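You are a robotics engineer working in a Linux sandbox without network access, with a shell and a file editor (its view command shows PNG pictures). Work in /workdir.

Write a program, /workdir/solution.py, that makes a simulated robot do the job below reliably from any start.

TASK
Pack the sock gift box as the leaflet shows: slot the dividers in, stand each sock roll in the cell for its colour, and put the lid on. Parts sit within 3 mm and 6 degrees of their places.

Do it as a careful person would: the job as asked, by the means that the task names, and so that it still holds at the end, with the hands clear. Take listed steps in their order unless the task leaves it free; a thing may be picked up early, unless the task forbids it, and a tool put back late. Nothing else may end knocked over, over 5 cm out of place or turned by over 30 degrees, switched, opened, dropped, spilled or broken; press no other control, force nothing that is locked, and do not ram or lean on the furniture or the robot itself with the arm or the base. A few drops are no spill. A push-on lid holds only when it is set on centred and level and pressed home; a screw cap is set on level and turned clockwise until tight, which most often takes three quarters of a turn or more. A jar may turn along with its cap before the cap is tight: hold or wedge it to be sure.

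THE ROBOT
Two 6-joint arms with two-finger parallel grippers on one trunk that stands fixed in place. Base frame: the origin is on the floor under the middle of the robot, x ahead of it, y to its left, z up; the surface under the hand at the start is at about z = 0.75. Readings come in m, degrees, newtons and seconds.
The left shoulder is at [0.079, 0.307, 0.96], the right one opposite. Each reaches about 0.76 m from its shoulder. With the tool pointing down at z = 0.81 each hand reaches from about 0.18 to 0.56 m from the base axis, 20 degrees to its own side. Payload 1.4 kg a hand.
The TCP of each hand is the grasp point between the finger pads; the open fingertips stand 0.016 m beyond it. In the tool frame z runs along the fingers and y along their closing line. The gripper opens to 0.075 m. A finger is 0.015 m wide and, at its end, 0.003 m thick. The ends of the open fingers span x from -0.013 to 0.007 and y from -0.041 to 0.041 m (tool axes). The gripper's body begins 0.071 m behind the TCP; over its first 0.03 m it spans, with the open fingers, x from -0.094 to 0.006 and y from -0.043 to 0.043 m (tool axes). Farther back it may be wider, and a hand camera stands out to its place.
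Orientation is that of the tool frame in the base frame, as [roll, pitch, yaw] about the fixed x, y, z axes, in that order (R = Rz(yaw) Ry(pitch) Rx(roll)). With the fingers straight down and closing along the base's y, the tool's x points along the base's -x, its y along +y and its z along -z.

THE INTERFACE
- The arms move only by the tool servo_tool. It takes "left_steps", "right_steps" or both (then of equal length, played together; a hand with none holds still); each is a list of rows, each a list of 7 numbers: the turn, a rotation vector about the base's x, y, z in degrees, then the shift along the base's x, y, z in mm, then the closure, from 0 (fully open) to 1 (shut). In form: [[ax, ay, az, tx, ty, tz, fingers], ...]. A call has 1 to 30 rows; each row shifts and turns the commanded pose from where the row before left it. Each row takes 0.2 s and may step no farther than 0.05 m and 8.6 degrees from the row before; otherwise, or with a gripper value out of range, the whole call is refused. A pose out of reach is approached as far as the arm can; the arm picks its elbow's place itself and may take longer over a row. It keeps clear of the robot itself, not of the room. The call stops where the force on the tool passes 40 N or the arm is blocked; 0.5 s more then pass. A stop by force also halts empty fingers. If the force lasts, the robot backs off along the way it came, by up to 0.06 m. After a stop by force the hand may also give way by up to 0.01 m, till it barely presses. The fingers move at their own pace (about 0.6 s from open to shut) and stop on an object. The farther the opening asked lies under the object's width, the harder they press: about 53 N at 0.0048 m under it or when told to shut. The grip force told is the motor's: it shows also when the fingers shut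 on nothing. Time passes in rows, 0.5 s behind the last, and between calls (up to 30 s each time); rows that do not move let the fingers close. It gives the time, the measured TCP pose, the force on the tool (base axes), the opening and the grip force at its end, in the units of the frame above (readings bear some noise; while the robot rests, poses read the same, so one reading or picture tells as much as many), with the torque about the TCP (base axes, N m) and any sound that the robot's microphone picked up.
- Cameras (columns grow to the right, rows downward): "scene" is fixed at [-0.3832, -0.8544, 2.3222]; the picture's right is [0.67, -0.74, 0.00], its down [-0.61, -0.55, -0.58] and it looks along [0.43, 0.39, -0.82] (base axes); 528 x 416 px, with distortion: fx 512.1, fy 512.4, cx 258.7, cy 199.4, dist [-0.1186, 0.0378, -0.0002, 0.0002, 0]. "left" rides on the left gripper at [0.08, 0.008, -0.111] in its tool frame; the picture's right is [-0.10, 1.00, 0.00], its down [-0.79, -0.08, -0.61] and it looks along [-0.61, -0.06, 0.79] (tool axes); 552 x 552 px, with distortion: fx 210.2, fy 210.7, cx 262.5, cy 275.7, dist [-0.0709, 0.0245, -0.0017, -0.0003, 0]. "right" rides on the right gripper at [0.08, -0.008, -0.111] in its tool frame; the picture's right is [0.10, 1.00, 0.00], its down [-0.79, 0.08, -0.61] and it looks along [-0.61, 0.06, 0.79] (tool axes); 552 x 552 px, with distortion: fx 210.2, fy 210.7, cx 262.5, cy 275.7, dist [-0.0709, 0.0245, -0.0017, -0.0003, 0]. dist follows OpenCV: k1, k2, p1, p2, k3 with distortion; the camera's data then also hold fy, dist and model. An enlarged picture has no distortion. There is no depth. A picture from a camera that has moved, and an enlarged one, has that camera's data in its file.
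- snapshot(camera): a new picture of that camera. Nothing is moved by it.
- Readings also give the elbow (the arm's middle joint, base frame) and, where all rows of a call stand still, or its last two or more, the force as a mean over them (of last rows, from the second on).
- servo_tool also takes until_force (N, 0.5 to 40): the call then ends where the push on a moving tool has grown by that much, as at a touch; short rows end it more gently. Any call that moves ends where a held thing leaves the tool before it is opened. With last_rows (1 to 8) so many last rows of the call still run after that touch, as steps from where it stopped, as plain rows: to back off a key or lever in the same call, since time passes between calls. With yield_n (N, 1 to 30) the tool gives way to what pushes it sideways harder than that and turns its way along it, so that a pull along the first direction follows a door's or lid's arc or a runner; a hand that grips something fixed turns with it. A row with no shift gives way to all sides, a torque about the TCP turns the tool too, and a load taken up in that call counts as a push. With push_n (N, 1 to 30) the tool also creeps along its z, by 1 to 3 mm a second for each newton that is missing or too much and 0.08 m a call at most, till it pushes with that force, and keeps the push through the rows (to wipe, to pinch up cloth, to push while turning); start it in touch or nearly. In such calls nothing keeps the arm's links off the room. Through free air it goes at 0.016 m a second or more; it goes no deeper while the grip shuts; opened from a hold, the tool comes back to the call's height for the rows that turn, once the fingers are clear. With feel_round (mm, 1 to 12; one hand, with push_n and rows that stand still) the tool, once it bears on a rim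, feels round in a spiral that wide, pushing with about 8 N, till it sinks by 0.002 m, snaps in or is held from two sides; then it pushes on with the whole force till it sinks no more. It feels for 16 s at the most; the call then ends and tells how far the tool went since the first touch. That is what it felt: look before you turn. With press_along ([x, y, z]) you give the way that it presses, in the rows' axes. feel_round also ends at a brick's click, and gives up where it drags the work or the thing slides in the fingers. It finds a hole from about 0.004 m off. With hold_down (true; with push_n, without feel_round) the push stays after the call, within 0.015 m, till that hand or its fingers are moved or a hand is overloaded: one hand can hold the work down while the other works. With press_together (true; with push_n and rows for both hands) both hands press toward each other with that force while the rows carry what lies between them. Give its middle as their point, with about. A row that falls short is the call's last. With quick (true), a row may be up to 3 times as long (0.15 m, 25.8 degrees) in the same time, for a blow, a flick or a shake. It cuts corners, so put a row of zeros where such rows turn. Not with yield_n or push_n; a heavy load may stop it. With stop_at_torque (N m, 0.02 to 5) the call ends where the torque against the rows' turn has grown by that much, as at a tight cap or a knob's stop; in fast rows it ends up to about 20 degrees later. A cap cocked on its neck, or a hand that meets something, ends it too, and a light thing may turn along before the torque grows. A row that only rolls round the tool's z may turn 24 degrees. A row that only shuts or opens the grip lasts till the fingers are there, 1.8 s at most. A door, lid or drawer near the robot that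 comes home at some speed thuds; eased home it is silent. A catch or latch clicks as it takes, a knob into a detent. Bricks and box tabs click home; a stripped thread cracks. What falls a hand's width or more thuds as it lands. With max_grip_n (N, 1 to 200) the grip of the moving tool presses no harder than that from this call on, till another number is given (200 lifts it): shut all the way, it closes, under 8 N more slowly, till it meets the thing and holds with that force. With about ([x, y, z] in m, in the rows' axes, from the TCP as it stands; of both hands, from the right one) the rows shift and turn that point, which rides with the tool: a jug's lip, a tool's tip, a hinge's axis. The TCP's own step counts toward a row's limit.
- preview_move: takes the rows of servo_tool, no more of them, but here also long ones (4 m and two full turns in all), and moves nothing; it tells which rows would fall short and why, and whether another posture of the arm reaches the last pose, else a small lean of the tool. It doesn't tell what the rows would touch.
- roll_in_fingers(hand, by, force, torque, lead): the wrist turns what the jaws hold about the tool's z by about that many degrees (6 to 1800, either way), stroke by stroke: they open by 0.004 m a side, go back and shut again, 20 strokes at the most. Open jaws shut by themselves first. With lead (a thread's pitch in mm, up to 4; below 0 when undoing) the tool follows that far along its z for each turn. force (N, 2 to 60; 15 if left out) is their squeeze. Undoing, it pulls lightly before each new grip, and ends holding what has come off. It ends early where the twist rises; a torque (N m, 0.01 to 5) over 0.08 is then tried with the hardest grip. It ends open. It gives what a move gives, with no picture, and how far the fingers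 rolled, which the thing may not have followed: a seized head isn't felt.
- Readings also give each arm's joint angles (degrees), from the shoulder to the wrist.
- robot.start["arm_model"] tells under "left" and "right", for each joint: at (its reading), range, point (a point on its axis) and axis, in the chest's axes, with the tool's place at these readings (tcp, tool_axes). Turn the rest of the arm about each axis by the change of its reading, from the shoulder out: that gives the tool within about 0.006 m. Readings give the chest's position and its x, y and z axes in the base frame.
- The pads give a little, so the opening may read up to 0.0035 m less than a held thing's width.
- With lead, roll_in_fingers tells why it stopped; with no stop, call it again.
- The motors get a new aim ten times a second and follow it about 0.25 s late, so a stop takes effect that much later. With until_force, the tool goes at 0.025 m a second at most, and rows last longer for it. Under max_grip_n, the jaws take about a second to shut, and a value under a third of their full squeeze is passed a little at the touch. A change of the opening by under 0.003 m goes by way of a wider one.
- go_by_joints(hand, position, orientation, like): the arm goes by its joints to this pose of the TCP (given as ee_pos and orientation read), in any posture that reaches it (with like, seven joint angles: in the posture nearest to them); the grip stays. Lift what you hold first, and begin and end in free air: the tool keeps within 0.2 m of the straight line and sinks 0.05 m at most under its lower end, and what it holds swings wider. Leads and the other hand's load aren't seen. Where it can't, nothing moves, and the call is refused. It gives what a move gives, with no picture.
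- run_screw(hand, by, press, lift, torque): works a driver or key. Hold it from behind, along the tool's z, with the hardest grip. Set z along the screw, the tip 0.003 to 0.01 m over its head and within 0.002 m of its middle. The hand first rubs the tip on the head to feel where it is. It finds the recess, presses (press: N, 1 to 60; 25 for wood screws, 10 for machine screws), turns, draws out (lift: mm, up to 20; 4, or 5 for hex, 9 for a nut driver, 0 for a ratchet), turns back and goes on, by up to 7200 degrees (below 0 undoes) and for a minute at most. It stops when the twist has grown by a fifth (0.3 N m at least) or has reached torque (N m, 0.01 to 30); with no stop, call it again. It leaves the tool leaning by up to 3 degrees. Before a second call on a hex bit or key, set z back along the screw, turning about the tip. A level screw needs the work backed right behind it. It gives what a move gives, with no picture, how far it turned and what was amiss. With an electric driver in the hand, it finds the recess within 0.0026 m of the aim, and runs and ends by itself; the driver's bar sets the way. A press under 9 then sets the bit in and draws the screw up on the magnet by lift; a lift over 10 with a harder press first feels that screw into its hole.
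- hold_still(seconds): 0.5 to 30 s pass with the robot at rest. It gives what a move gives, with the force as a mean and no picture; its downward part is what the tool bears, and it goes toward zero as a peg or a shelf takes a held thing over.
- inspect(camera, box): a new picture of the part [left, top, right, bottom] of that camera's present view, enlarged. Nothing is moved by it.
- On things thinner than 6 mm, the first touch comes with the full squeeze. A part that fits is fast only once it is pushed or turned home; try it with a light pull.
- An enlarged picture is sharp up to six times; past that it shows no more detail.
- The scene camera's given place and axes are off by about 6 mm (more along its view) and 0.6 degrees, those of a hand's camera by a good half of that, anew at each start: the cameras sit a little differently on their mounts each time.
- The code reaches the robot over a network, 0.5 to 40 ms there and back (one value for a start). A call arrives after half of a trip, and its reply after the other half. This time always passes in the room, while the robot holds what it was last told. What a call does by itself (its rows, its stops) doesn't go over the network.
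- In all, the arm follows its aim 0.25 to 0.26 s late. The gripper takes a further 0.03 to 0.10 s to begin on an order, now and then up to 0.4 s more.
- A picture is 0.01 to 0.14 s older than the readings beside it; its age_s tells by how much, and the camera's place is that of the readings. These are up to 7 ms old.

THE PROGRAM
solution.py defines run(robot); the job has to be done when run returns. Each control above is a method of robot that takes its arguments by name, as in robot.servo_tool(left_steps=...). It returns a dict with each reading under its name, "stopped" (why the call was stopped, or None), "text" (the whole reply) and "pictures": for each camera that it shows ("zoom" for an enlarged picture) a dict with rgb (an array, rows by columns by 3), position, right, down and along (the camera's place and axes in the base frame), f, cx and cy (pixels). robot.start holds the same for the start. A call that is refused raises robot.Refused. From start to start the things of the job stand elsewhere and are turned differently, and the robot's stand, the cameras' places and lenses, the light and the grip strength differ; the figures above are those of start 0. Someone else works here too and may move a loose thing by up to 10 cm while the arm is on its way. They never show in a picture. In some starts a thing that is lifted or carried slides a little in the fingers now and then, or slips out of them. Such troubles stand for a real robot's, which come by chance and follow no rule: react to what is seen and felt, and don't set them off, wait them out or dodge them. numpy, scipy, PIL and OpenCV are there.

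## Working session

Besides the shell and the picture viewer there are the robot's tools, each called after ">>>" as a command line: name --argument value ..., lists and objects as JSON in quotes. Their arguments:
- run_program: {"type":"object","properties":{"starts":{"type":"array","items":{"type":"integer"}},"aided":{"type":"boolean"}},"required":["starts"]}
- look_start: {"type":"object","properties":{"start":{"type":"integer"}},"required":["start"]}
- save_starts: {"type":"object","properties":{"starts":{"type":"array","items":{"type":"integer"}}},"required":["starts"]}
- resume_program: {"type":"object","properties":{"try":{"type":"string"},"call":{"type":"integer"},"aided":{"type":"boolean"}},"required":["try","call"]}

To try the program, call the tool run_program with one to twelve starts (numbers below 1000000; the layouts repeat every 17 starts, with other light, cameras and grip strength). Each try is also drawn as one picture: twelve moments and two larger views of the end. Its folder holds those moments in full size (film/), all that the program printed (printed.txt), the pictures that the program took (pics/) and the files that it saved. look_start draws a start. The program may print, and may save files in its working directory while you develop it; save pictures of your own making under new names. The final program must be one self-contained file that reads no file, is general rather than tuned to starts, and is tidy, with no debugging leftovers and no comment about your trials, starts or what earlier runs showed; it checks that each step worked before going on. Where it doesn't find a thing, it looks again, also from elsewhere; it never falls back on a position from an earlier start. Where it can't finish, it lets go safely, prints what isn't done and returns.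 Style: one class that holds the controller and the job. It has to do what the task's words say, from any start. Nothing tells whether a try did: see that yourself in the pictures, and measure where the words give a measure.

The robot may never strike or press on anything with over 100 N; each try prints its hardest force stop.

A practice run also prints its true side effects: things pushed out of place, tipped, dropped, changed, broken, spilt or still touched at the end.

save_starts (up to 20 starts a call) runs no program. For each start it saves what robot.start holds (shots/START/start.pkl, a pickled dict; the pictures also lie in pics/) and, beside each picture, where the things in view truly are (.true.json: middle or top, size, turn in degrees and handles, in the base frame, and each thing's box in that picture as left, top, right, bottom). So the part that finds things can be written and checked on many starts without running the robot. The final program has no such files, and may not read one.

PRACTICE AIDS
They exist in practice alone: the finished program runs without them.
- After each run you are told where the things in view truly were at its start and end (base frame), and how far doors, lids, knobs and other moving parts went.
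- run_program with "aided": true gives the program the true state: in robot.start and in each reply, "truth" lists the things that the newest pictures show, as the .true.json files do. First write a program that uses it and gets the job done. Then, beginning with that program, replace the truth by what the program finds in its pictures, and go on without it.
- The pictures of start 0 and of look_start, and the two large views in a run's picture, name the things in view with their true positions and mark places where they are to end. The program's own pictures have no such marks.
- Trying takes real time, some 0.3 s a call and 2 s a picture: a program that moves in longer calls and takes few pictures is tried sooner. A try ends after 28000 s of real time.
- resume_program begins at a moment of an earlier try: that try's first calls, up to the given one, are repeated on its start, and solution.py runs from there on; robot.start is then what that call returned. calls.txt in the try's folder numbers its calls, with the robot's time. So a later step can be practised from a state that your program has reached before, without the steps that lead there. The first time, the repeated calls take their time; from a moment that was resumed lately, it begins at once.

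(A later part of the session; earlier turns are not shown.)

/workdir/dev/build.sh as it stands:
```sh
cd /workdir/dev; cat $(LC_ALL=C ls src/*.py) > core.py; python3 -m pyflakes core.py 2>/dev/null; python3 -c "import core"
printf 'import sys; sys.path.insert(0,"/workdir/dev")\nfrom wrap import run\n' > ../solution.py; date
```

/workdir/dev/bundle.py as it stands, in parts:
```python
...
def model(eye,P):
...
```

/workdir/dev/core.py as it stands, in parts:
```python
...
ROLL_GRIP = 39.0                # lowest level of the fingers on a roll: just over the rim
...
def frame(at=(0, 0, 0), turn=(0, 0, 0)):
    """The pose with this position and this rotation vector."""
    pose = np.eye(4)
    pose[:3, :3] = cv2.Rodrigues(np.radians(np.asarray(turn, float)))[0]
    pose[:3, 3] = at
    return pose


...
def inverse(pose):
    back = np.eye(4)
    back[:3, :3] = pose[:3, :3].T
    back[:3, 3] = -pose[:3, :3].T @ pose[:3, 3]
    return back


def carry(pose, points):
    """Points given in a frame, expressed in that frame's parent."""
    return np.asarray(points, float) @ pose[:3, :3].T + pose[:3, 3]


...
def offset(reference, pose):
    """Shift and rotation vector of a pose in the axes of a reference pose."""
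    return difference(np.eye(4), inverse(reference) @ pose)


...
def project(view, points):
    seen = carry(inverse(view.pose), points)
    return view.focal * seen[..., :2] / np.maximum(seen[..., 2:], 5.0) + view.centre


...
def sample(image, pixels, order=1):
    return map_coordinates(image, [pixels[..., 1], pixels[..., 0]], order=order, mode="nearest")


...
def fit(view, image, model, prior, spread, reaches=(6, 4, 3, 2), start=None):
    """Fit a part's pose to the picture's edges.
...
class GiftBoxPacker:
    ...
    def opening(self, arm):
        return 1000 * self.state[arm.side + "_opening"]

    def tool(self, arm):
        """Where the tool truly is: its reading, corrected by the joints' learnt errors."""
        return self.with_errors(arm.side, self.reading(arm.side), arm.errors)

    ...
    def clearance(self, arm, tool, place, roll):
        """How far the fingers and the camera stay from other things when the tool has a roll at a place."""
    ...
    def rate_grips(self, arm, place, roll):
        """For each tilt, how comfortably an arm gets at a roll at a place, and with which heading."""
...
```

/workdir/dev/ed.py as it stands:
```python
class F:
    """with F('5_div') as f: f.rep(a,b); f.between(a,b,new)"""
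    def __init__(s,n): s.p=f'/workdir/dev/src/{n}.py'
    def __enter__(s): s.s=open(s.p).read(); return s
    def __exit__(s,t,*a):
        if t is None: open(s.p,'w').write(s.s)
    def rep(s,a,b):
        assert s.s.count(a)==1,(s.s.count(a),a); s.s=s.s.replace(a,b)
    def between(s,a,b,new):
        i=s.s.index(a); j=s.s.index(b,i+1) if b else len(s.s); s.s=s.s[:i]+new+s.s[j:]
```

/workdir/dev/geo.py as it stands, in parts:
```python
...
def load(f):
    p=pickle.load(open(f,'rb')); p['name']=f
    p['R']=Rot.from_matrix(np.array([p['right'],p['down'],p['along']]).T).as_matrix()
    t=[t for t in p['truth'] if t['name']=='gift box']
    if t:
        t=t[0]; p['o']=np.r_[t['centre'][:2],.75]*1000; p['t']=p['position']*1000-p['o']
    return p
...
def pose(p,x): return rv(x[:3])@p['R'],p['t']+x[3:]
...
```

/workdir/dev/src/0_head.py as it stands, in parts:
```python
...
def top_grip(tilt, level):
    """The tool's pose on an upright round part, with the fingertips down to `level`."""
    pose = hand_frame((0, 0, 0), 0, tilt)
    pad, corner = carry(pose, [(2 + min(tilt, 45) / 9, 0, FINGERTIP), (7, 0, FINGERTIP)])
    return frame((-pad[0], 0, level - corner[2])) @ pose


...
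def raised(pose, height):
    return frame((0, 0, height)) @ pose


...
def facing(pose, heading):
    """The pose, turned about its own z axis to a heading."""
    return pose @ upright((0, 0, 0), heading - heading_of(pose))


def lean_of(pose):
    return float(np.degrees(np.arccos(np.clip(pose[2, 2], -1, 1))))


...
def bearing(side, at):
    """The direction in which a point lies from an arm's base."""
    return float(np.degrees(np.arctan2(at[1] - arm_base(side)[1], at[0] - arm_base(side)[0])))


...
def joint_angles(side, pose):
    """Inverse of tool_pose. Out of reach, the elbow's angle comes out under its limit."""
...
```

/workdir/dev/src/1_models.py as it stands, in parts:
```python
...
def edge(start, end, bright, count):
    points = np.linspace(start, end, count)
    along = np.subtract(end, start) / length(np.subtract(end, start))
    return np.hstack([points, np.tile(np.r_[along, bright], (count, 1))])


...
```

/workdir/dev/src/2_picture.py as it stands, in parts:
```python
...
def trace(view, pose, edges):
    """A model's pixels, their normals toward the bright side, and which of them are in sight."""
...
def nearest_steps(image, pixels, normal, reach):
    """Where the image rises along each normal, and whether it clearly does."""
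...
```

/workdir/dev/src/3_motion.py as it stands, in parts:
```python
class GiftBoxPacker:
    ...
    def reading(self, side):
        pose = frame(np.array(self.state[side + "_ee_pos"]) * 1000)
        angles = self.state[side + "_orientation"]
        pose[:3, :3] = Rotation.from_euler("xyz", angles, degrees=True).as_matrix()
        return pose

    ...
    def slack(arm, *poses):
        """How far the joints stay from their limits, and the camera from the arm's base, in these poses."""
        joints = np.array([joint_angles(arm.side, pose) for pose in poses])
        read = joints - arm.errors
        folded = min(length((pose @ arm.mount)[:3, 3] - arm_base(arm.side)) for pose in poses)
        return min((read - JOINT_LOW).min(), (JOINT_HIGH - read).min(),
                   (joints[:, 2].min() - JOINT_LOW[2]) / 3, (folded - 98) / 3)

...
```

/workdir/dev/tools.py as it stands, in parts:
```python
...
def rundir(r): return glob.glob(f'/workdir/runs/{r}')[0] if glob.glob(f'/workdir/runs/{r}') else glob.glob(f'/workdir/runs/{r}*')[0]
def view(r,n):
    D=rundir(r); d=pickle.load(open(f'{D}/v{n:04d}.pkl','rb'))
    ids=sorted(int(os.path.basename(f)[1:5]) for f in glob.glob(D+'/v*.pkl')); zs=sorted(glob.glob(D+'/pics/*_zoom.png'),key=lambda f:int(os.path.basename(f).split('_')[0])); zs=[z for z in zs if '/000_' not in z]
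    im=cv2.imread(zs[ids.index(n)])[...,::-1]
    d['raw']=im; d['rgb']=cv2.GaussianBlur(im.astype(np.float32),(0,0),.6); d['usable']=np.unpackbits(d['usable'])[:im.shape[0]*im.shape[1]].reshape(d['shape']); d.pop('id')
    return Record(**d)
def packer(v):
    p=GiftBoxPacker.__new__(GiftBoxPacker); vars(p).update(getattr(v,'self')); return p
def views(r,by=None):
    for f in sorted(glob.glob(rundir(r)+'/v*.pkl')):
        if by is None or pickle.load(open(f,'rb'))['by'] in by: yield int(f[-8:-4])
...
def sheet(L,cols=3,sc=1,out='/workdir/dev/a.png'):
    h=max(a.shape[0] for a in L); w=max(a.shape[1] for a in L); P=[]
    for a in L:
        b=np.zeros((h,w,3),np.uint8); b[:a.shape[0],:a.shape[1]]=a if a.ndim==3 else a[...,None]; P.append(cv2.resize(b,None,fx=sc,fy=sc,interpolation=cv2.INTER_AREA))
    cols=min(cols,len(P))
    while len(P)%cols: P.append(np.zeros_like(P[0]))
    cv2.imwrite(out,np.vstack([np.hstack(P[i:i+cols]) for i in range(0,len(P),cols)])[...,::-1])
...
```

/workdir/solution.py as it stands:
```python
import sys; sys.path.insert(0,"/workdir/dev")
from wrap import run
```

```bash
cd /workdir/dev
cat > sc.py <<'E'
import sys,glob,re,numpy as np
# final true offsets (aided logs) and step counts
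for D in sorted(glob.glob(f'/workdir/runs/{sys.argv[1]}*'),key=lambda d:int(d.split('start')[-1].split('_')[0])):
    L=open(D+'/log.txt').read(); c=lambda k:len(re.findall(k,L))
    s=f"{D.split('/')[-1]} takeDiv {c('>> take_divider')} caught {c(' caught ')} push {c('>> push_down')} carry {c('>> carry_roll')} put {c('>> put_roll')} find {c('>> find_rolls')}/{c('>> find_box')} lid {c('>> take_lid')} stops {c('STOP')} text {c('TEXT')} {(re.findall('END.*',L) or [''])[0]}"
    import pickle; V=sorted(glob.glob(D+'/v*.pkl')); T=None
    for f in V[::-1][:150]:
        t=pickle.load(open(f,'rb'))['truth']
        if t and (T is None or len(t)>len(T)) and any(x['name']=='gift box' for x in t): T=t
        if T and len(T)==16: break
    print(s)
    if T:
        b=[x for x in T if x['name']=='gift box'][0]; c0=np.array(b['centre'][:2])*1000; a=np.radians(b['yaw']+90); R=np.array([[np.cos(a),np.sin(a)],[-np.sin(a),np.cos(a)]]); o=[]
        for x in T:
            q=R@(np.array(x['centre'][:2])*1000-c0)
            if 'roll' in x['name'] and abs(q[0])<80 and abs(q[1])<105: q-=np.round((q-(0,25.5))/51)*51+(0,25.5); o.append(f"{x['name'][:4]}({q[0]:.1f},{q[1]:.1f})")
        print('    yaw',b['yaw'],*o)
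E
python3 sc.py 013; rm -f a.png; python3 - <<'E'
import sys; sys.path.insert(0,'/workdir/dev')
from tools import *
for r in ('013_start18','013_start27'): print(list(views(r,['calibrate_mount'])))
E
```

```text
013_start18 takeDiv 0 caught 0 push 0 carry 0 put 0 find 0/1 lid 0 stops 0 text 0 END 19 calls 24.6 s; real 23
    yaw -90.0
013_start19 takeDiv 5 caught 4 push 0 carry 21 put 14 find 6/1 lid 0 stops 0 text 4 END 846 calls 881.5 s; real 1371
    yaw -89.0 pink(-1.6,0.7) yell(0.5,1.6) gree(-2.5,1.4) red (-2.4,-2.4) blue(-0.3,0.5) grey(-1.5,-2.5) blue(0.3,0.5) red (1.3,-0.6) gree(-1.4,0.6)
013_start21 takeDiv 5 caught 3 push 0 carry 26 put 26 find 5/1 lid 1 stops 0 text 0 END 1436 calls 1335.7 s; real 2031
    yaw -88.0 pink(-3.3,-0.1) yell(-1.9,-0.7) gree(-1.8,0.8) red (-0.3,2.3) blue(-0.7,-0.5) grey(-1.1,0.6) grey(-1.9,-0.4) blue(-1.3,-0.4) red (-1.7,-2.3) gree(-0.1,0.3)
013_start23 takeDiv 5 caught 2 push 0 carry 60 put 12 find 47/1 lid 0 stops 0 text 0 END 1078 calls 995.3 s; real 1629
    yaw -91.0 pink(0.6,1.4) yell(-1.4,-1.6) gree(-2.5,1.6) red (0.3,0.4) blue(-1.6,-1.5) grey(-0.5,1.5) grey(-0.5,-1.5) blue(-0.4,1.5) gree(-0.6,1.4)
013_start24 takeDiv 5 caught 4 push 0 carry 20 put 20 find 1/1 lid 1 stops 0 text 0 END 1067 calls 1012.4 s; real 1580
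    yaw -90.0 pink(0.0,0.5) yell(-1.0,0.5) gree(-1.0,-0.5) red (0.0,-0.5) blue(-1.0,-1.5) grey(-1.0,0.5) grey(-1.0,-1.5) blue(-1.0,0.5) red (-1.0,-0.5) gree(0.0,0.5)
013_start25 takeDiv 5 caught 2 push 0 carry 1 put 1 find 2/2 lid 0 stops 0 text 1 END 412 calls 400.1 s; real 629
    yaw -86.0
013_start27 takeDiv 0 caught 0 push 0 carry 0 put 0 find 0/1 lid 0 stops 0 text 0 END 29 calls 40.8 s; real 47
    yaw -90.0
013_start30 takeDiv 5 caught 0 push 0 carry 60 put 11 find 4/2 lid 0 stops 0 text 3 END 934 calls 953.8 s; real 1482
    yaw -90.0 pink(-1.0,0.5) yell(-1.0,0.5) gree(-1.0,2.5) red (-2.0,-0.5) blue(-1.0,0.5) grey(-1.0,1.5) grey(-1.0,1.5)
013_start32 takeDiv 5 caught 2 push 0 carry 19 put 18 find 1/1 lid 1 stops 0 text 0 END 948 calls 949.4 s; real 1462
    yaw -90.0 pink(-3.0,-0.5) yell(-2.0,-1.5) gree(-2.0,-0.5) red (-2.0,1.5) blue(-2.0,-0.5) grey(-2.0,-0.5) grey(-2.0,-2.5) blue(-2.0,-2.5) red (-1.0,0.5) gree(-1.0,0.5)
013_start33 takeDiv 5 caught 7 push 0 carry 18 put 18 find 1/1 lid 1 stops 0 text 0 END 1016 calls 1007.9 s; real 1580
    yaw -90.0 pink(0.0,0.5) yell(-1.0,2.5) gree(0.0,1.5) red (-1.0,1.5) blue(-1.0,0.5) grey(-1.0,1.5) grey(0.0,-0.5) blue(-1.0,0.5) red (0.0,1.5) gree(0.0,1.5)
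[6, 9, 12, 15, 18]
[6, 16, 19, 22, 25, 28]
```

```bash
cd /workdir/dev; rm -f a.png; python3 tools.py 013_start18 3 0.7 6 9 18; cp a.png b.png; python3 tools.py 013_start27 3 0.7 6 16 22; python3 -c "
import cv2,numpy as np
a,b=cv2.imread('a.png'),cv2.imread('b.png'); cv2.imwrite('a.png',np.vstack([b,a]))"; python3 - <<'E'
from tools import *
for D in sorted(glob.glob('/workdir/runs/01[0-3]*')):
    r=os.path.basename(D); o=[]
    for n in range(30):
        f=f'{D}/v{n:04d}.fits'
        if os.path.exists(f):
            F=[]
            with open(f,'rb') as h:
                while h.peek(1): F.append(pickle.load(h))
            if F[0][0]=='finger_edges': o.append(max(x[3] for x in F))
    print(r,o,end='; ')
E
```

```text
010_start0 [46, 44]; 010_start13 [48, 49]; 010_start5 [49, 49]; 010_start8 [48, 50]; 011_start13 [47, 49]; 011_start2 [44, 48]; 011_start5 [50, 49]; 011_start7 [47, 45]; 012_start1 [45]; 012_start13 [47, 49]; 012_start2 [44, 48]; 012_start3 [49, 48]; 012_start5 [49, 50]; 012_start7 [46, 47]; 013_start18 [27, 32, 34, 22, 31]; 013_start19 [45, 22, 47]; 013_start21 [43, 37, 44, 46]; 013_start23 [48, 45]; 013_start24 [44, 45]; 013_start25 [46, 44]; 013_start27 [45, 41, 31, 40, 41, 40]; 013_start30 [46, 46]; 013_start32 [49, 44]; 013_start33 [49, 46]; 
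```

View /workdir/dev/a.png

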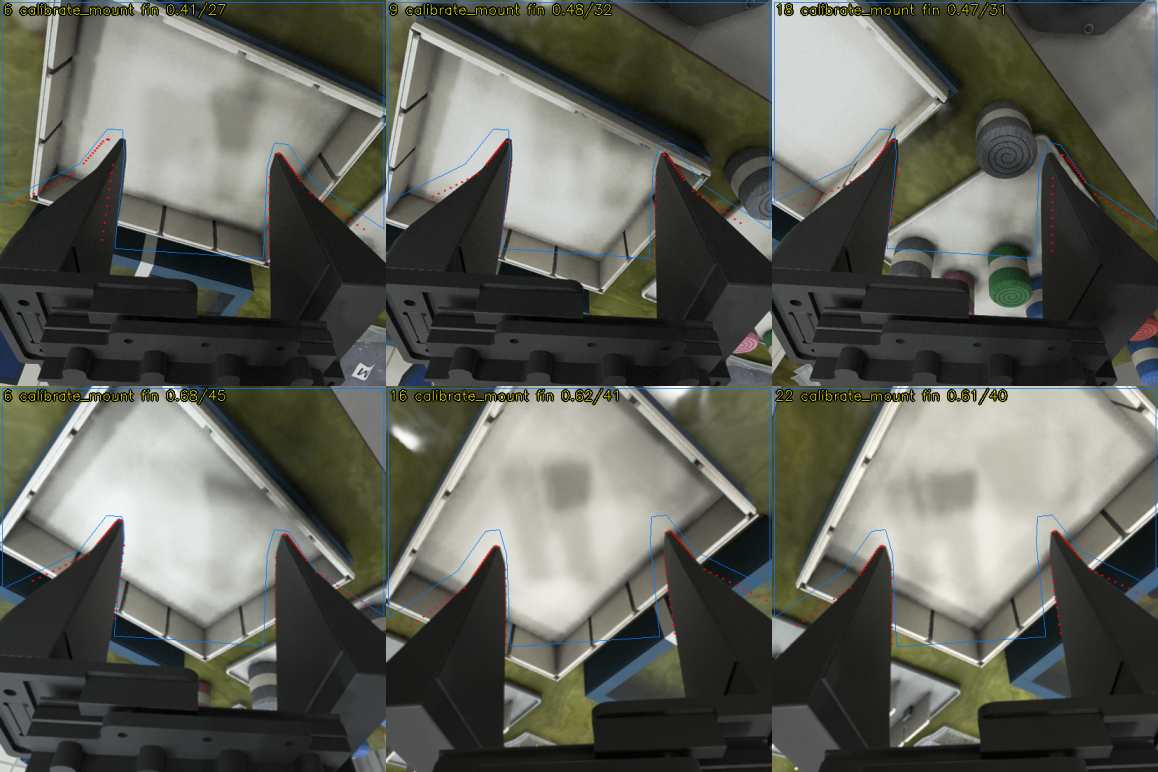

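```bash
cd /workdir/dev; cat > t.py <<'E'
from tools import *
import core
V=[]
for D in sorted(glob.glob('/workdir/runs/01[0-3]*')):
    r=os.path.basename(D)
    for n in range(30):
        f=f'{D}/v{n:04d}.pkl'
        if os.path.exists(f) and pickle.load(open(f,'rb'))['by']=='calibrate_mount':
            v=view(r,n); p=packer(v); a=p.arms[v.side]; v.usable[3:-3,3:-3]=1
            V.append(Record(r=r,n=n,side=v.side,rgb=v.rgb.astype(np.float16),usable=v.usable,pose=inverse(p.tool(a))@v.pose,focal=v.focal,centre=v.centre,op=p.opening(a)))
pickle.dump(V,open('/tmp/fing.pkl','wb'))
for s in('left','right'):
    M=np.array([v.pose[:3,3] for v in V if v.side==s]); print(s,M.mean(0),M.std(0))
Z=np.array([15,14,12,8,4,0,-4,-8,-12,-16,-20,-24,-28,-32,-36]); R={}
for v in V:
    v.rgb=v.rgb.astype(np.float32); image=60*np.log(v.rgb.max(axis=2).clip(0,120)+20); model=partial(finger_edges,opening=v.op)
    sh=np.array(list(product((-5,-2.5,0,2.5,5),(-5,0,5),(0,))))@v.pose[:3,:3].T
    f=max((fit(v,image,model,np.eye(4),(4,4,4,.05,.05,.2),(8,5,3,2.5),start=frame(s)) for s in sh),key=lambda f:f.count)
    if f.count<44: continue
    R.setdefault((v.side,'off'),[]).append(offset(np.eye(4),f.pose))
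    for s in(-1,1):
        t=np.arange(0,30,.1); o=[]
        for z in Z:
            g=sample(image,project(v,carry(f.pose,np.c_[7+0*t,s*(v.op/2+t),z+0*t]))); d=g[6:]-g[:-6]; k=np.argmax(d>6); k+=d[k:k+12].argmax(); o.append(t[k+3])
        R.setdefault((v.side,s),[]).append(o)
print(Z)
for k in R: print(k,np.median(R[k],0), np.std(R[k],0) if k[1]=='off' else '')
E
python3 t.py
```

```text
left [  80.39    7.9  -110.47] [0.13 0.33 0.21]
right [  80.31   -7.78 -111.41] [0.64 0.3  0.46]
[ 15  14  12   8   4   0  -4  -8 -12 -16 -20 -24 -28 -32 -36]
('right', 'off') [-0.83  0.27 -0.35  0.    0.   -0.02] [1.93 2.02 2.8  0.   0.   0.05]
('right', -1) [ 2.   2.4  2.8  3.5  4.2  5.   5.7  6.4  7.3  8.7 10.7 12.2  3.4  3.7  3.9] 
('right', 1) [ 2.2  2.5  1.   3.5  4.2  4.9  1.2  6.4  7.3  2.1  2.3  2.5 13.4 15.4 17. ] 
('left', 'off') [-0.68 -0.67  0.78 -0.    0.    0.02] [3.1  2.24 2.37 0.01 0.   0.08]
('left', -1) [ 2.1  2.4  2.7  3.5  4.2  5.   5.7  6.4  7.3  8.9 10.5 12.1 13.8 15.5 17.1] 
('left', 1) [ 1.4  2.4  2.8  3.5  4.3  5.   5.7  6.5  7.3  8.8 10.5 12.1 13.8 15.5 17.1] 
```

```bash
cd /workdir/dev; cat > e.py <<'E'
from ed import F
with F('1_models') as f:
    f.rep('''edge((7, y + s * 2.9, 12), (7, y + s * 6.1, -6), (0, s, 0), 10),
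                 edge((7, y + s * 7.8, -14), (7, y + s * 21.5, -32), (0, s, 0), 10),''','''edge((7, y + s * 2.8, 12), (7, y + s * 6.8, -10), (0, s, 0), 12),
                 edge((7, y + s * 8.8, -16), (7, y + s * 15.5, -32), (0, s, 0), 8),''')
with F('4_sight') as f:
    f.between('        shifts = np.array(list(product((-5, -2.5','        arm.mount = inverse','''        _, normal, _ = trace(view, tool, model(None))
        shifts = np.array(list(product(np.arange(-12.0, 12.1), repeat=3)))
        pixels = project(view, carry(tool, model(None)[:, :3] + shifts[:, None]))
        contrast = sample(image, pixels + 2.5 * normal) - sample(image, pixels - 2.5 * normal)
        start = tool @ frame(shifts[contrast.clip(0, 30).sum(axis=1).argmax()])
        fingers = fit(view, image, model, tool, (4, 4, 4, 0.2, 0.2, 0.2), (5, 3, 2.5), start=start)
        if fingers.support < 0.8:
            return False
''')
    f.rep('(9, -96, -52, 38)','(9, -96, -52, 28)')
with F('6_rolls') as f: f.rep('(22, 8, 3)','(16, 8, 3)')
E
python3 e.py; bash build.sh; cat > t.py <<'E'
from tools import *
import time
V=pickle.load(open('/tmp/fing.pkl','rb')); M=[];O=[]
for v in V:
    v.rgb=v.rgb.astype(np.float32); image=60*np.log(v.rgb.max(axis=2).clip(0,120)+20); model=partial(finger_edges,opening=v.op); tool=np.eye(4); view=v
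    _, normal, _ = trace(view, tool, model(None))
    shifts = np.array(list(product(np.arange(-12.0, 12.1), repeat=3)))
    pixels = project(view, carry(tool, model(None)[:, :3] + shifts[:, None]))
    contrast = sample(image, pixels + 2.5 * normal) - sample(image, pixels - 2.5 * normal)
    start = tool @ frame(shifts[contrast.clip(0, 30).sum(axis=1).argmax()])
    f = fit(view, image, model, tool, (4, 4, 4, 0.2, 0.2, 0.2), (5, 3, 2.5), start=start)
    px,nm,_=trace(v,f.pose,model(None)); t,ok=nearest_steps(image,px,nm,3); M.append(((t-px)*nm).sum(1)); O.append(offset(tool,f.pose))
    if v.r[:3]=='013' : print(v.r[4:],v.side[0],'%.2f'%f.support,offset(tool,f.pose))
print(np.median(M,0).reshape(2,-1)); print(np.mean(O,0),np.std(O,0),f.doubt)
E
python3 t.py
```

```text
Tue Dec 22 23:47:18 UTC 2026
start18 r 0.95 [-4.94  1.72  8.17  0.02  0.    0.08]
start18 r 0.92 [-4.85  1.64  7.77  0.14  0.03 -0.01]
start18 r 0.77 [-4.86  1.62  8.21  0.02  0.02  0.11]
start18 r 0.77 [-4.74  1.6   7.56  0.08  0.02  0.02]
start18 r 0.97 [-4.98  1.68  8.28  0.09  0.12 -0.  ]
start19 r 0.95 [-1.98 -1.54  5.72  0.13 -0.07 -0.06]
start19 l 0.97 [-9.25 -1.46  4.13  0.09  0.06 -0.04]
start19 l 0.94 [-9.1  -1.37  3.52  0.1  -0.02 -0.03]
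start21 r 0.94 [-2.34  1.63  0.64 -0.12 -0.1   0.15]
start21 r 0.79 [-2.43  1.46  0.51  0.03 -0.17  0.05]
start21 r 0.80 [-2.26  1.5   0.44 -0.05 -0.08  0.11]
start21 l 0.94 [ 2.51 -0.79 -2.4  -0.1  -0.04 -0.02]
start23 r 0.98 [ 1.4   2.23  4.17 -0.02 -0.02  0.02]
start23 l 0.88 [-3.83 -0.83  0.69 -0.21  0.12  0.16]
start24 r 0.85 [-0.79 -2.3   1.68  0.08 -0.04 -0.12]
start24 l 0.91 [-1.48 -0.17  3.86 -0.19 -0.02  0.11]
start25 r 0.94 [ 2.2  -2.53 -5.56 -0.18 -0.17  0.11]
start25 l 0.92 [-1.44  0.87 -1.48 -0.09  0.11  0.03]
start27 r 0.88 [ 0.87  2.1   3.52 -0.14 -0.09  0.11]
start27 l 0.86 [-0.49  2.49 -5.46 -0.04 -0.14 -0.02]
start27 l 0.61 [ 1.2   3.52 -8.28  0.06 -0.16  0.02]
start27 l 0.83 [-0.57  2.51 -5.22 -0.08 -0.15 -0.  ]
start27 l 0.85 [-0.41  2.49 -5.61 -0.11 -0.1   0.06]
start27 l 0.86 [-0.46  2.57 -5.46 -0.11 -0.1  -0.03]
start30 r 0.89 [-4.72 -0.94  2.17  0.02 -0.1  -0.07]
start30 l 1.00 [ 0.39 -2.53 -2.39 -0.07 -0.03  0.1 ]
start32 r 0.92 [ 0.85 -1.98 -4.74 -0.04  0.09  0.03]
start32 l 0.95 [ 5.    0.34 -1.97 -0.2   0.19  0.16]
start33 r 0.95 [ 0.1   2.01 -0.44 -0.03  0.05 -0.  ]
start33 l 0.86 [-3.68  3.63  3.78 -0.11  0.04  0.12]
[[-0.06 -0.1  -0.1  -0.11 -0.13 -0.13 -0.15 -0.15 -0.16 -0.12 -0.1  -0.11  0.04  0.06  0.05  0.02  0.08  0.04 -0.03 -0.03 -0.87 -0.52 -0.3   0.1   0.39  0.36  0.03 -0.44 -0.81 -0.96 -0.15  0.36
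   0.61]
 [ 0.02  0.01  0.01  0.    0.01  0.04  0.02 -0.04 -0.01 -0.06 -0.03 -0.03 -0.02 -0.06 -0.07 -0.03 -0.01 -0.03 -0.01 -0.06 -0.49 -0.31 -0.01  0.19  0.45  0.32  0.08 -0.25 -0.61 -0.71 -0.18  0.29
   0.51]]
[-1.02  0.26  0.22 -0.02 -0.    0.02] [2.82 2.13 3.85 0.13 0.09 0.08] [0.12 0.09 0.32 0.14 0.16 0.16]
```

```bash
cd /workdir/dev; sed -i 's/fingers.support < 0.8/fingers.support < 0.75/' src/4_sight.py; grep -o "#[0-9]* TRUE gift box[^;]*" ../runs/013_start25/log.txt | cut -c1-70; ./lg 013_start25 270 345 -g -t | grep -v "TRUE gift" | cut -c1-200 | head -40
```

```text
#1 TRUE gift box [440, -150, 771] y-90 t0
#70 TRUE gift box [440, -151, 771] y-90 t0
#116 TRUE gift box [440, -152, 771] y-91 t0
#122 TRUE gift box [441, -152, 771] y-91 t0
#123 TRUE gift box [440, -152, 771] y-90 t0
#160 TRUE gift box [441, -152, 771] y-90 t0
#305 TRUE gift box [442, -153, 771] y-90 t0
#306 TRUE gift box [433, -157, 806] y-90 t2
#308 TRUE gift box [433, -157, 806] y-91 t2
#309 TRUE gift box [364, -96, 877] y-77 t28
#311 TRUE gift box [364, -96, 876] y-77 t28
#312 TRUE gift box [339, -103, 771] y-86 t0
#276 rolls (yellow [382. 132.]) (grey [381. 64.]) (pink [453. 65.]) (pink [524. 133.]) (red [452. 177.]) (red [384. 269.]) (yellow [456. 268.]) (blue [525. 270.]) (green [525. 202.]) (green [446. 403.
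#276 >> carry_roll . 
#276 move right red [452.4 177.3] to red [492.7 -230.8] tilt 36 50.58 9.09 3.14 
#276 >> take_roll . 
#279 hover [8.8 9.6 0.9 0.7 -0.7 -0.] 
#282 hover [0.1 0.4 1. -0.2 -0. 0.] 
 #288 TRUE red [449,177,781] y-103 t0 
 #289 TRUE red [447,174,797] y-103 t1 
#290 held [-10.4 0.4 8.2 -0. 2.3 -0.] 1.0 40.3 
#290 >> put_roll . . 
 #291 TRUE red [488,-227,853] y-145 t2 
#292 box [2.8 -2.1 -1.6 -0. -0.1 -0.4] 0.97 124 [0.1 0.1 0.1 0.1 0.1 0.] 
#293 held [-0.8 0. 1. 0.1 -1. 0.] 1.0 40.3 
#293 guide [3.3 -3.2 -24.6 -0.3 0.7 -0.4] 
 #294 TRUE red [489,-229,840] y-145 t1 
#295 track [0.3 -0.3 -0.1 -0. -0.1 0.1] 0.95 119 [0.1 0.1 0.1 0.1 0.1 0.1] 
#295 guide [2.6 -0.9 -11.3 -0.2 0. -0.1] 
 #296 TRUE red [492,-231,829] y-145 t1 
#297 track [0. 0.1 -0.1 -0.1 -0.1 -0.] 0.87 105 [0.1 0.1 0.1 0.1 0.1 0.1] 
#297 guide [-1.1 1.2 -0.5 -0.3 0.1 0.1] 
 #298 TRUE red [492,-231,818] y-145 t1 
 #299 TRUE red [493,-232,806] y-146 t1 
 #300 TRUE red [492,-232,793] y-146 t1 
#301 track [-2.3 -0.1 1.2 -0.1 0.6 0.2] 0.67 78 [0.1 0.1 0.1 0.1 0.1 0.1] 
 #302 TRUE red [489,-231,786] y-145 t1 
 #303 TRUE red [489,-231,782] y-145 t0 
#303 stood [0.3 0.4 0.1 -0. -0.1 0.1] 
#307 box [-1.9 -2.5 -0.2 -1.2 1.4 -0.] 0.36 46 [0.3 0.1 0.3 0.1 0.2 0.1] 
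#308 box [67. -5.7 1.7 5.6 1.8 -0.6] 0.41 88 [0.5 0.1 0.3 0.2 0.2 0.1] 
#310 box [1.5 -19.8 0. -0.6 0.4 -1.7] 0.12 21 [0.2 0.2 0.3 0.3 0.2 0.2] 
#311 box [8.6 65.5 21.1 1.5 -4.2 15.2] 0.42 70 [0.4 0.2 0.6 0.5 0.4 0.1] 
#311 >> find_box 
 #312 t333.1 r n6 d [2.4 23. 86.3] at [444.5 -128.1 981.5] F [1.8,-0.6,0.5] op 40.3 g 58.2 TEXT heard: thud 
#313 box [-16.6 260.8 -11.3 5. -1.9 -88.3] 0.33 50 [1. 0.8 1.7 0.7 0.4 0.3] 
 #314 TRUE red [295,-132,960] y-134 t31 
#315 box [-112. 52.2 1.1 0. 0.2 4.6] 0.72 147 [0.2 0.1 0.3 0.2 0.3 0.1] 
 #316 TRUE red [325,-117,900] y-118 t27 
#317 box [0.2 1.3 1. 0.4 0. 0.2] 0.77 150 [0.1 0.1 0.1 0.1 0.1 0.] 
#319 >> find_rolls . 
 #320 TRUE red [237,-510,931] y-150 t34 
```

```bash
cd /workdir/dev; rm -f a.png; ./lg 013_start25 283 306 -v | grep " t[0-9]*\.[0-9] " | sed -n '1,7p;14,30p' | cut -c1-120; python3 tools.py 013_start25 3 0.7 282 290 297 301 307 308
```

```text
 #283 t300.2 r n3 d [0.1 -0. -12.] at [454.1 185.5 834.4] F [0.6,0.8,0.1] op 54.1 g 0.0 
 #284 t301.3 r n3 d [-0.3 0.7 -12.] at [454.7 187.7 826.1] F [-1.0,0.8,-0.1] op 54.1 g 0.1 
 #285 t302.4 r n3 d [-0.8 -1.1 -12.] at [452.8 186.2 810.1] F [1.6,1.7,-0.5] op 54.1 g 0.0 
 #286 t303.4 r n2 d [0.8 0.1 -1.8] at [453.5 185.8 809.3] F [-2.6,-1.0,0.3] op 54.1 g 0.1 
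 #287 t304.1 r n1 d [0. 0. 0.] at [453.7 186.1 808.5] F [0.5,1.8,0.2] op 47.1 g 0.1 
 #288 t306.0 r n6 d [0. 0. 0.] at [453.8 186. 807.4] F [-2.0,-1.3,-0.6] op 40.3 g 28.6 
 #289 t307.5 r n5 d [0. 0. 27.1] at [452.5 183.3 824.6] F [-0.7,0.0,0.8] op 40.3 g 28.4 
 #302 t318.0 r n2 d [-1.2 0. -8.] at [496.8 -228.8 805.6] F [-0.6,-0.4,0.0] op 40.3 g 29.2 
 #303 t318.9 r n2 d [0.5 -0.1 -3.2] at [497.1 -229.3 801.3] F [-1.6,-0.2,0.3] op 40.3 g 28.2 
 #304 t319.6 r n1 d [-0.4 -0.6 0.9] at [497.1 -229.8 801.4] F [-1.1,-0.2,-0.5] op 40.3 g 28.6 
 #305 t325.2 r n1 d [0. 0. 0.] at [497.2 -229. 801.4] F [-0.3,-0.5,0.4] op 43.2 g 0.1 
 #306 t326.9 r n6 d [0. 0. 49.1] at [489.7 -232.4 838.2] F [-0.7,-0.6,-2.3] op 43.2 g 0.1 
```

View /workdir/dev/a.png

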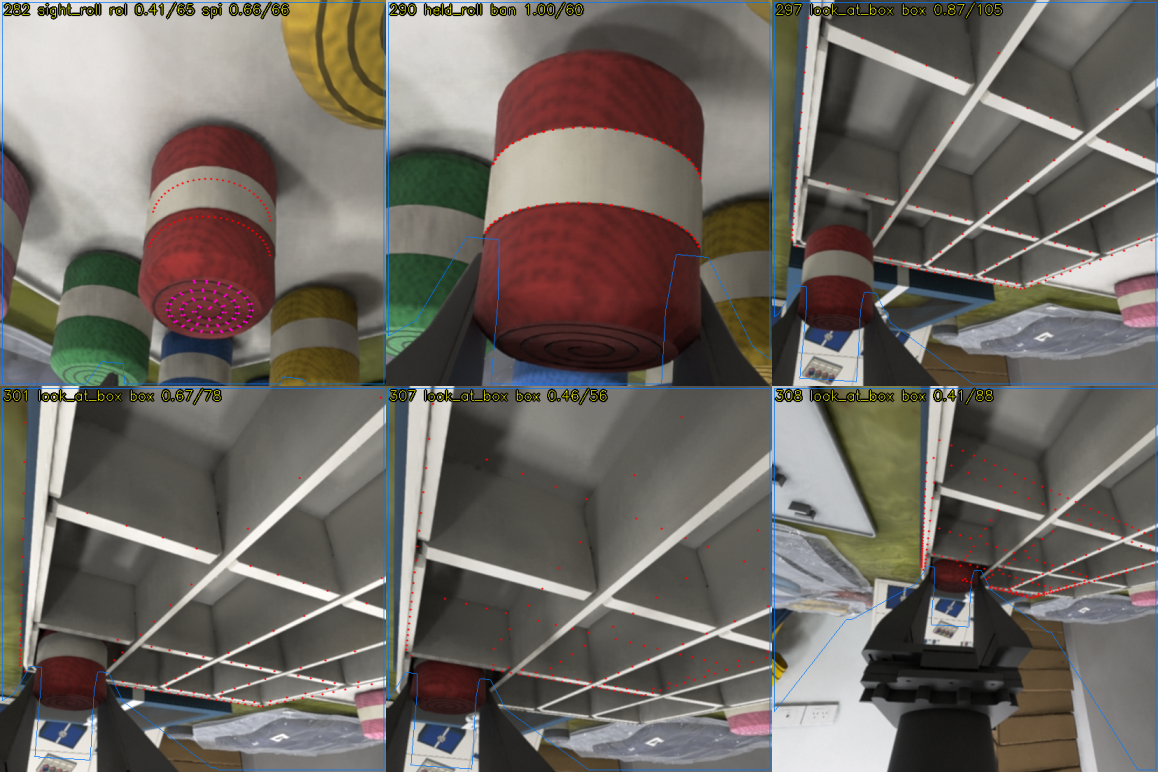

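```bash
cd /workdir/dev; for s in 19 23 30; do echo "== $s"; ./lg 013_start$s 250 2000 | grep -v ">> \(take\|put\|carry\)" | grep -v "held\|stood\|hover\|judged\|rolls (" | tail -n +11 | cut -c1-210 | head -16; done
```

```text
== 19
#301 >> find_rolls . 
#308 move right red [424.5 287.8] to red [550.2 -180.8] tilt 52 58.19 13.67 2.5 
 #313 t345.2 r n3 d [6.6 13.5 -11.8] at [418.6 279.9 858.5] F [-0.3,0.5,-0.5] op 54.4 g 0.2 TEXT right hand out of reach,approached as far as the arm can: row 2 (row 2: the arm is stretched; short by 0.011 m an
 #315 t346.1 r n2 d [0.7 4.5 -8.] at [418.5 279.7 848.2] F [0.2,1.8,-2.0] op 54.4 g 0.0 TEXT right hand out of reach,approached as far as the arm can: row 1 (row 1: the arm is stretched; short by 0.006 m and 0.
#317 >> find_rolls . 
#324 move right red [424.5 288.5] to red [550.2 -180.8] tilt 56 58.23 23.67 2.24 
#366 move left green [508. 182.] to green [551. -129.7] tilt 44 -14.75 -41.19 3.12 
#400 move left blue [508.7 250.1] to blue [499.5 -181.] tilt 44 -6.34 -47.58 3.12 
#434 move left yellow [444.8 424.8] to yellow [550.4 -78.4] tilt 36 17.98 -47.65 3.34 
#467 move left pink [579.8 180.7] to pink [447.5 -180.3] tilt 36 -12.92 -41.11 3.34 
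#501 move right grey [437.5 112.1] to grey [498.5 -129.5] tilt 22 47.51 43.25 3.48 
#531 move left pink [509.4 111.5] to pink [549.6 -27.4] tilt 32 -22.75 -43.77 3.5 
#567 move left yellow [493.9 321.2] to yellow [447.3 -129.7] tilt 32 2.8 -47.97 3.6 
#601 move left yellow [447.5 -129.9] to yellow [447.5 -129.9] tilt 32 -47.97 -47.97 3.6 
#634 move left yellow [447.7 -129.6] to yellow [447.7 -129.6] tilt 32 -47.93 -47.93 3.6 
#670 move left blue [580.3 317.8] to blue [499.3 -27.] tilt 22 1.95 -36.66 4.0 
== 23
#595 move left blue [479.2 339.2] to blue [487.5 -86.4] tilt 36 5.35 -42.11 3.44 
#634 move left green [496.9 269.] to green [435.5 -136.] tilt 32 -4.06 -49.27 3.6 
#672 move left green [435.4 -136.1] to green [435.4 -136.1] tilt 32 -49.28 -49.28 3.6 
#706 move left red [725.1 27.4] to red [436.8 -85.2] tilt 59 -22.29 -45.63 2.52 
#709 >> find_rolls . 
#714 move left red [726.3 27.2] to red [436.8 -85.2] tilt 59 -22.27 -45.63 2.52 
#717 >> find_rolls . 
#722 move left red [726.5 27.2] to red [436.8 -85.2] tilt 59 -22.26 -45.63 2.52 
#725 >> find_rolls . 
#730 move left red [726.6 27.6] to red [436.8 -85.2] tilt 59 -22.23 -45.63 2.52 
#733 >> find_rolls . 
#738 move left red [726.5 27.2] to red [436.8 -85.2] tilt 59 -22.26 -45.63 2.52 
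#741 >> find_rolls . 
#746 move left red [726.1 26.3] to red [436.8 -85.2] tilt 59 -22.34 -45.63 2.52 
#749 >> find_rolls . 
#754 move left red [726.4 27.5] to red [436.8 -85.2] tilt 59 -22.24 -45.63 2.52 
== 30
#640 move left grey [563.1 62.] to grey [433.5 -81.] tilt 27 -25.31 -45.57 3.8 
#672 move left green [731.7 8.6] to green [382.3 -80.8] tilt 62 -23.45 -49.75 2.4 
 #677 t667.0 l n2 d [0.6 -0.6 3.1] at [729.3 6.5 881.3] F [1.3,-0.3,0.3] op 54.5 g 0.0 TEXT left hand out of reach,approached as far as the arm can: row 1 (row 1: the arm is stretched; short by 0.005 m and 0.0 
 #679 t667.8 l n2 d [7.1 -4.9 7.] at [727.1 6.6 873.2] F [-0.2,1.0,0.7] op 54.5 g 0.0 TEXT left hand out of reach,approached as far as the arm can: row 1 (row 1: the arm is stretched; short by 0.012 m and 0.0 d
#681 >> find_rolls . 
#686 move left green [730.5 8.7] to green [382.3 -80.8] tilt 62 -23.48 -49.75 2.4 
#689 >> find_rolls . 
#694 move left green [731. 9.1] to green [382.3 -80.8] tilt 62 -23.44 -49.75 2.4 
#697 >> find_rolls . 
#702 move left green [730.8 9.3] to green [382.3 -80.8] tilt 62 -23.43 -49.75 2.4 
 #706 t686.8 l n3 d [1.5 -5.8 -12.] at [727.2 7.6 887.9] F [0.6,-0.1,-1.1] op 54.0 g 0.0 TEXT left hand out of reach,approached as far as the arm can: row 2 (row 2: the arm is stretched; short by 0.006 m and 1.
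#708 move left blue [563. 268.2] to blue [433.7 -29.7] tilt 32 -3.62 -41.42 3.47 
#713 move left blue [559.6 266.] to blue [433.7 -29.7] tilt 32 -3.89 -41.42 2.97 
#718 move left blue [559.5 264.4] to blue [433.7 -29.7] tilt 32 -4.07 -41.42 2.47 
#723 move left red [418.7 194.9] to red [382.4 -29.6] tilt 22 -16.34 -45.62 4.0 
#728 move left red [416.8 196.1] to red [382.4 -29.6] tilt 22 -16.24 -45.62 3.5 
```

```bash
cd /workdir/dev; rm -f a.png; ./lg 013_start30 702 713 -v | cut -c1-130;  ./lg 013_start19 272 320 | cut -c1-100 | grep -v "rolls\|>>"; python3 tools.py 013_start23 3 0.7 708 709; cp a.png b.png;  python3 tools.py 013_start30 3 0.7 678 680;  python3 -c "
import cv2,numpy as np
a,b=cv2.imread('a.png'),cv2.imread('b.png'); cv2.imwrite('a.png',np.hstack([b,a]))"
```

```text
#702 rolls (blue [563. 268.]) (red [419. 195.]) (green [731. 9.]) 
#702 >> carry_roll . 
#702 move left green [730.8 9.3] to green [382.3 -80.8] tilt 62 -23.43 -49.75 2.4 
#702 >> take_roll . 
 #703 t685.7 l n10 d [171.9 -127.7 -84.6] at [728.7 8.9 911.] F [-6.7,3.1,-0.8] op 54.0 g 0.0 
#705 hover [3.6 -6. 7. 0.5 0.7 0.] 
 #706 t686.8 l n3 d [1.5 -5.8 -12.] at [727.2 7.6 887.9] F [0.6,-0.1,-1.1] op 54.0 g 0.0 TEXT left hand out of reach,approached as
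#708 >> carry_roll . 
#708 move left blue [563. 268.2] to blue [433.7 -29.7] tilt 32 -3.62 -41.42 3.47 
#708 >> take_roll . 
 #709 t691.2 l n11 d [-154.8 260.4 -20.1] at [573.1 261.6 887.4] F [1.6,-0.8,0.6] op 54.0 g 0.0 
#710 hover [-3.4 -2. -1.7 0.1 0.1 0.] 
 #711 t692.6 l n3 d [-3.6 3.3 -12.] at [569.9 265.6 875.1] F [0.8,-0.7,0.2] op 54.0 g 0.0 
#712 hover [-0. -0.2 0.5 0. 0. 0.] 
 #713 t693.8 l n3 d [-0.8 0.1 -12.] at [569.8 266.3 865.5] F [0.5,-0.1,0.6] op 54.0 g 0.1 
#713 >> carry_roll . 
#713 move left blue [559.6 266.] to blue [433.7 -29.7] tilt 32 -3.89 -41.42 2.97 
#713 >> take_roll . 
#275 seated [-0.5 0.1 -0.6 -0. 0.1 0.1] 0.95 55 
#293 move right red [427.2 288.] to red [550.2 -180.8] tilt 56 58.02 23.67 2.24 
#297 hover [7.3 16.8 1.9 1.1 -0.1 -0.1] 
#308 move right red [424.5 287.8] to red [550.2 -180.8] tilt 52 58.19 13.67 2.5 
#312 hover [8.1 16.5 2.7 0.4 -0.1 -0.1] 
 #313 t345.2 r n3 d [6.6 13.5 -11.8] at [418.6 279.9 858.5] F [-0.3,0.5,-0.5] op 54.4 g 0.2 TEXT rig
#314 hover [-2.9 -5.5 2. 0.1 -0.3 -0.] 
 #315 t346.1 r n2 d [0.7 4.5 -8.] at [418.5 279.7 848.2] F [0.2,1.8,-2.0] op 54.4 g 0.0 TEXT right h
```

View /workdir/dev/a.png

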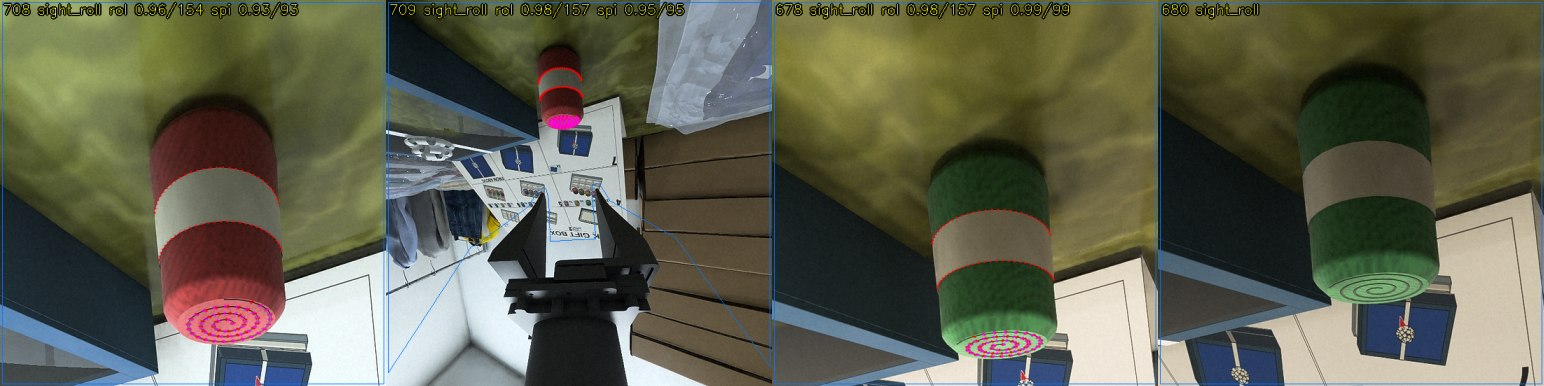

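```bash
cd /workdir/dev; rm -f a.png
cat > t.py <<'E'
from tools import *
import re
v=view('013_start19',list(views('013_start19'))[-1]); p=packer(v)
for r in p.rolls: r.done=r.cell is not None
r=[r for r in p.rolls if not r.done][0]; print(r.pose[:3,3],lean_of(r.pose),p.left.errors)
print(p.rate_grips(p.left,r,r)[-6:,0])
for t in (62,64,66,68):
    tool=facing(r.pose,bearing('left',r.pose[:,3]))@top_grip(t,ROLL_GRIP); print(t,p.slack(p.left,tool),p.slack(p.left,raised(tool,45)),p.clearance(p.left,tool,r,r),joint_angles('left',tool))
for s in p.free_spots: print(s[:3,3],p.rate_grips(p.left,Record(cell=None,pose=s),None)[-6:,0])
for run,n in (('013_start30',677),('013_start19',313)):
    v=view(run,n-1); p=packer(v); a=p.arms[v.side]; l=[l for l in open(rundir(run)+'/log.txt') if l.startswith(f'  #{n} t')][0]; print(l[-130:])
    print(a.command[:3,3],joint_angles(a.side,a.command),p.reading(a.side)[:3,3],p.state[a.side+'_joint angles'])
print([ (j['range']) for j in pickle.load(open(rundir(run)+'/start.pkl','rb'))['arm_model']['left']['joints']])
L=[]
for n in list(views('013_start24',['sight_roll']))[:40]:
    v=view('013_start24',n); L.append(v.raw)
sheet(L[0:40:7],6,.45)
E
python3 t.py
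```

```text
[726.89  67.88 746.53] 2.2877915075550797 [-0.68 -0.19 -0.01 -2.57  1.85 -0.72]
[-inf 0.18 4.   4.   4.   0.2 ]
62 11.600875412580232 11.117786847580682 11.88191515876872 [-19.26  73.05  48.8   -1.58   0.16   0.19]
64 12.963513557321027 12.670788742188648 6.531847600722131 [-19.26  71.88  52.89  -6.5    0.15   0.2 ]
66 14.12955066697294 13.994644839779838 1.195185843459285 [-19.26  71.04  56.39 -11.15   0.14   0.2 ]
68 15.139889953950346 15.14473150047152 -4.121568212718103 [-19.25  70.46  59.42 -15.61   0.13   0.21]
[514.15 178.97 750.53] [4.   4.   4.   4.   3.46 -inf]
[513.21 250.57 749.02] [4.   4.   4.   4.   1.95 -inf]
[445.93 426.96 746.15] [  4.   4.   4.   4. -inf -inf]
[583.53 182.2  750.79] [4.   4.   4.   4.   3.71 -inf]
[437.97 113.59 756.36] [4.   4.   4.   4.   4.   3.97]
[511.37 111.75 750.11] [4.   4.   4.   4.   3.04 -inf]
[497.47 321.78 751.14] [  4.   4.   4.   4.   4. -inf]
[582.53 319.28 751.03] [4.   4.   4.   4.   3.96 -inf]
[583.63 250.34 752.09] [  4.   4.   4.   4.   4. -inf]
[565.28 391.08 747.54] [4.   4.   4.   4.   0.47 -inf]Traceback (most recent call last):
  File "/workdir/dev/t.py", line 11, in <module>
    v=view(run,n-1); p=packer(v); a=p.arms[v.side]; l=[l for l in open(rundir(run)+'/log.txt') if l.startswith(f'  #{n} t')][0]; print(l[-130:])
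  File "/workdir/dev/tools.py", line 6, in view
    D=rundir(r); d=pickle.load(open(f'{D}/v{n:04d}.pkl','rb'))
                               ~~~~^^^^^^^^^^^^^^^^^^^^^^^^^^
FileNotFoundError: [Errno 2] No such file or directory: '/workdir/runs/013_start30/v0676.pkl'
```

View /workdir/dev/a.png

```text
The path /workdir/dev/a.png does not exist. Please provide a valid path.
```

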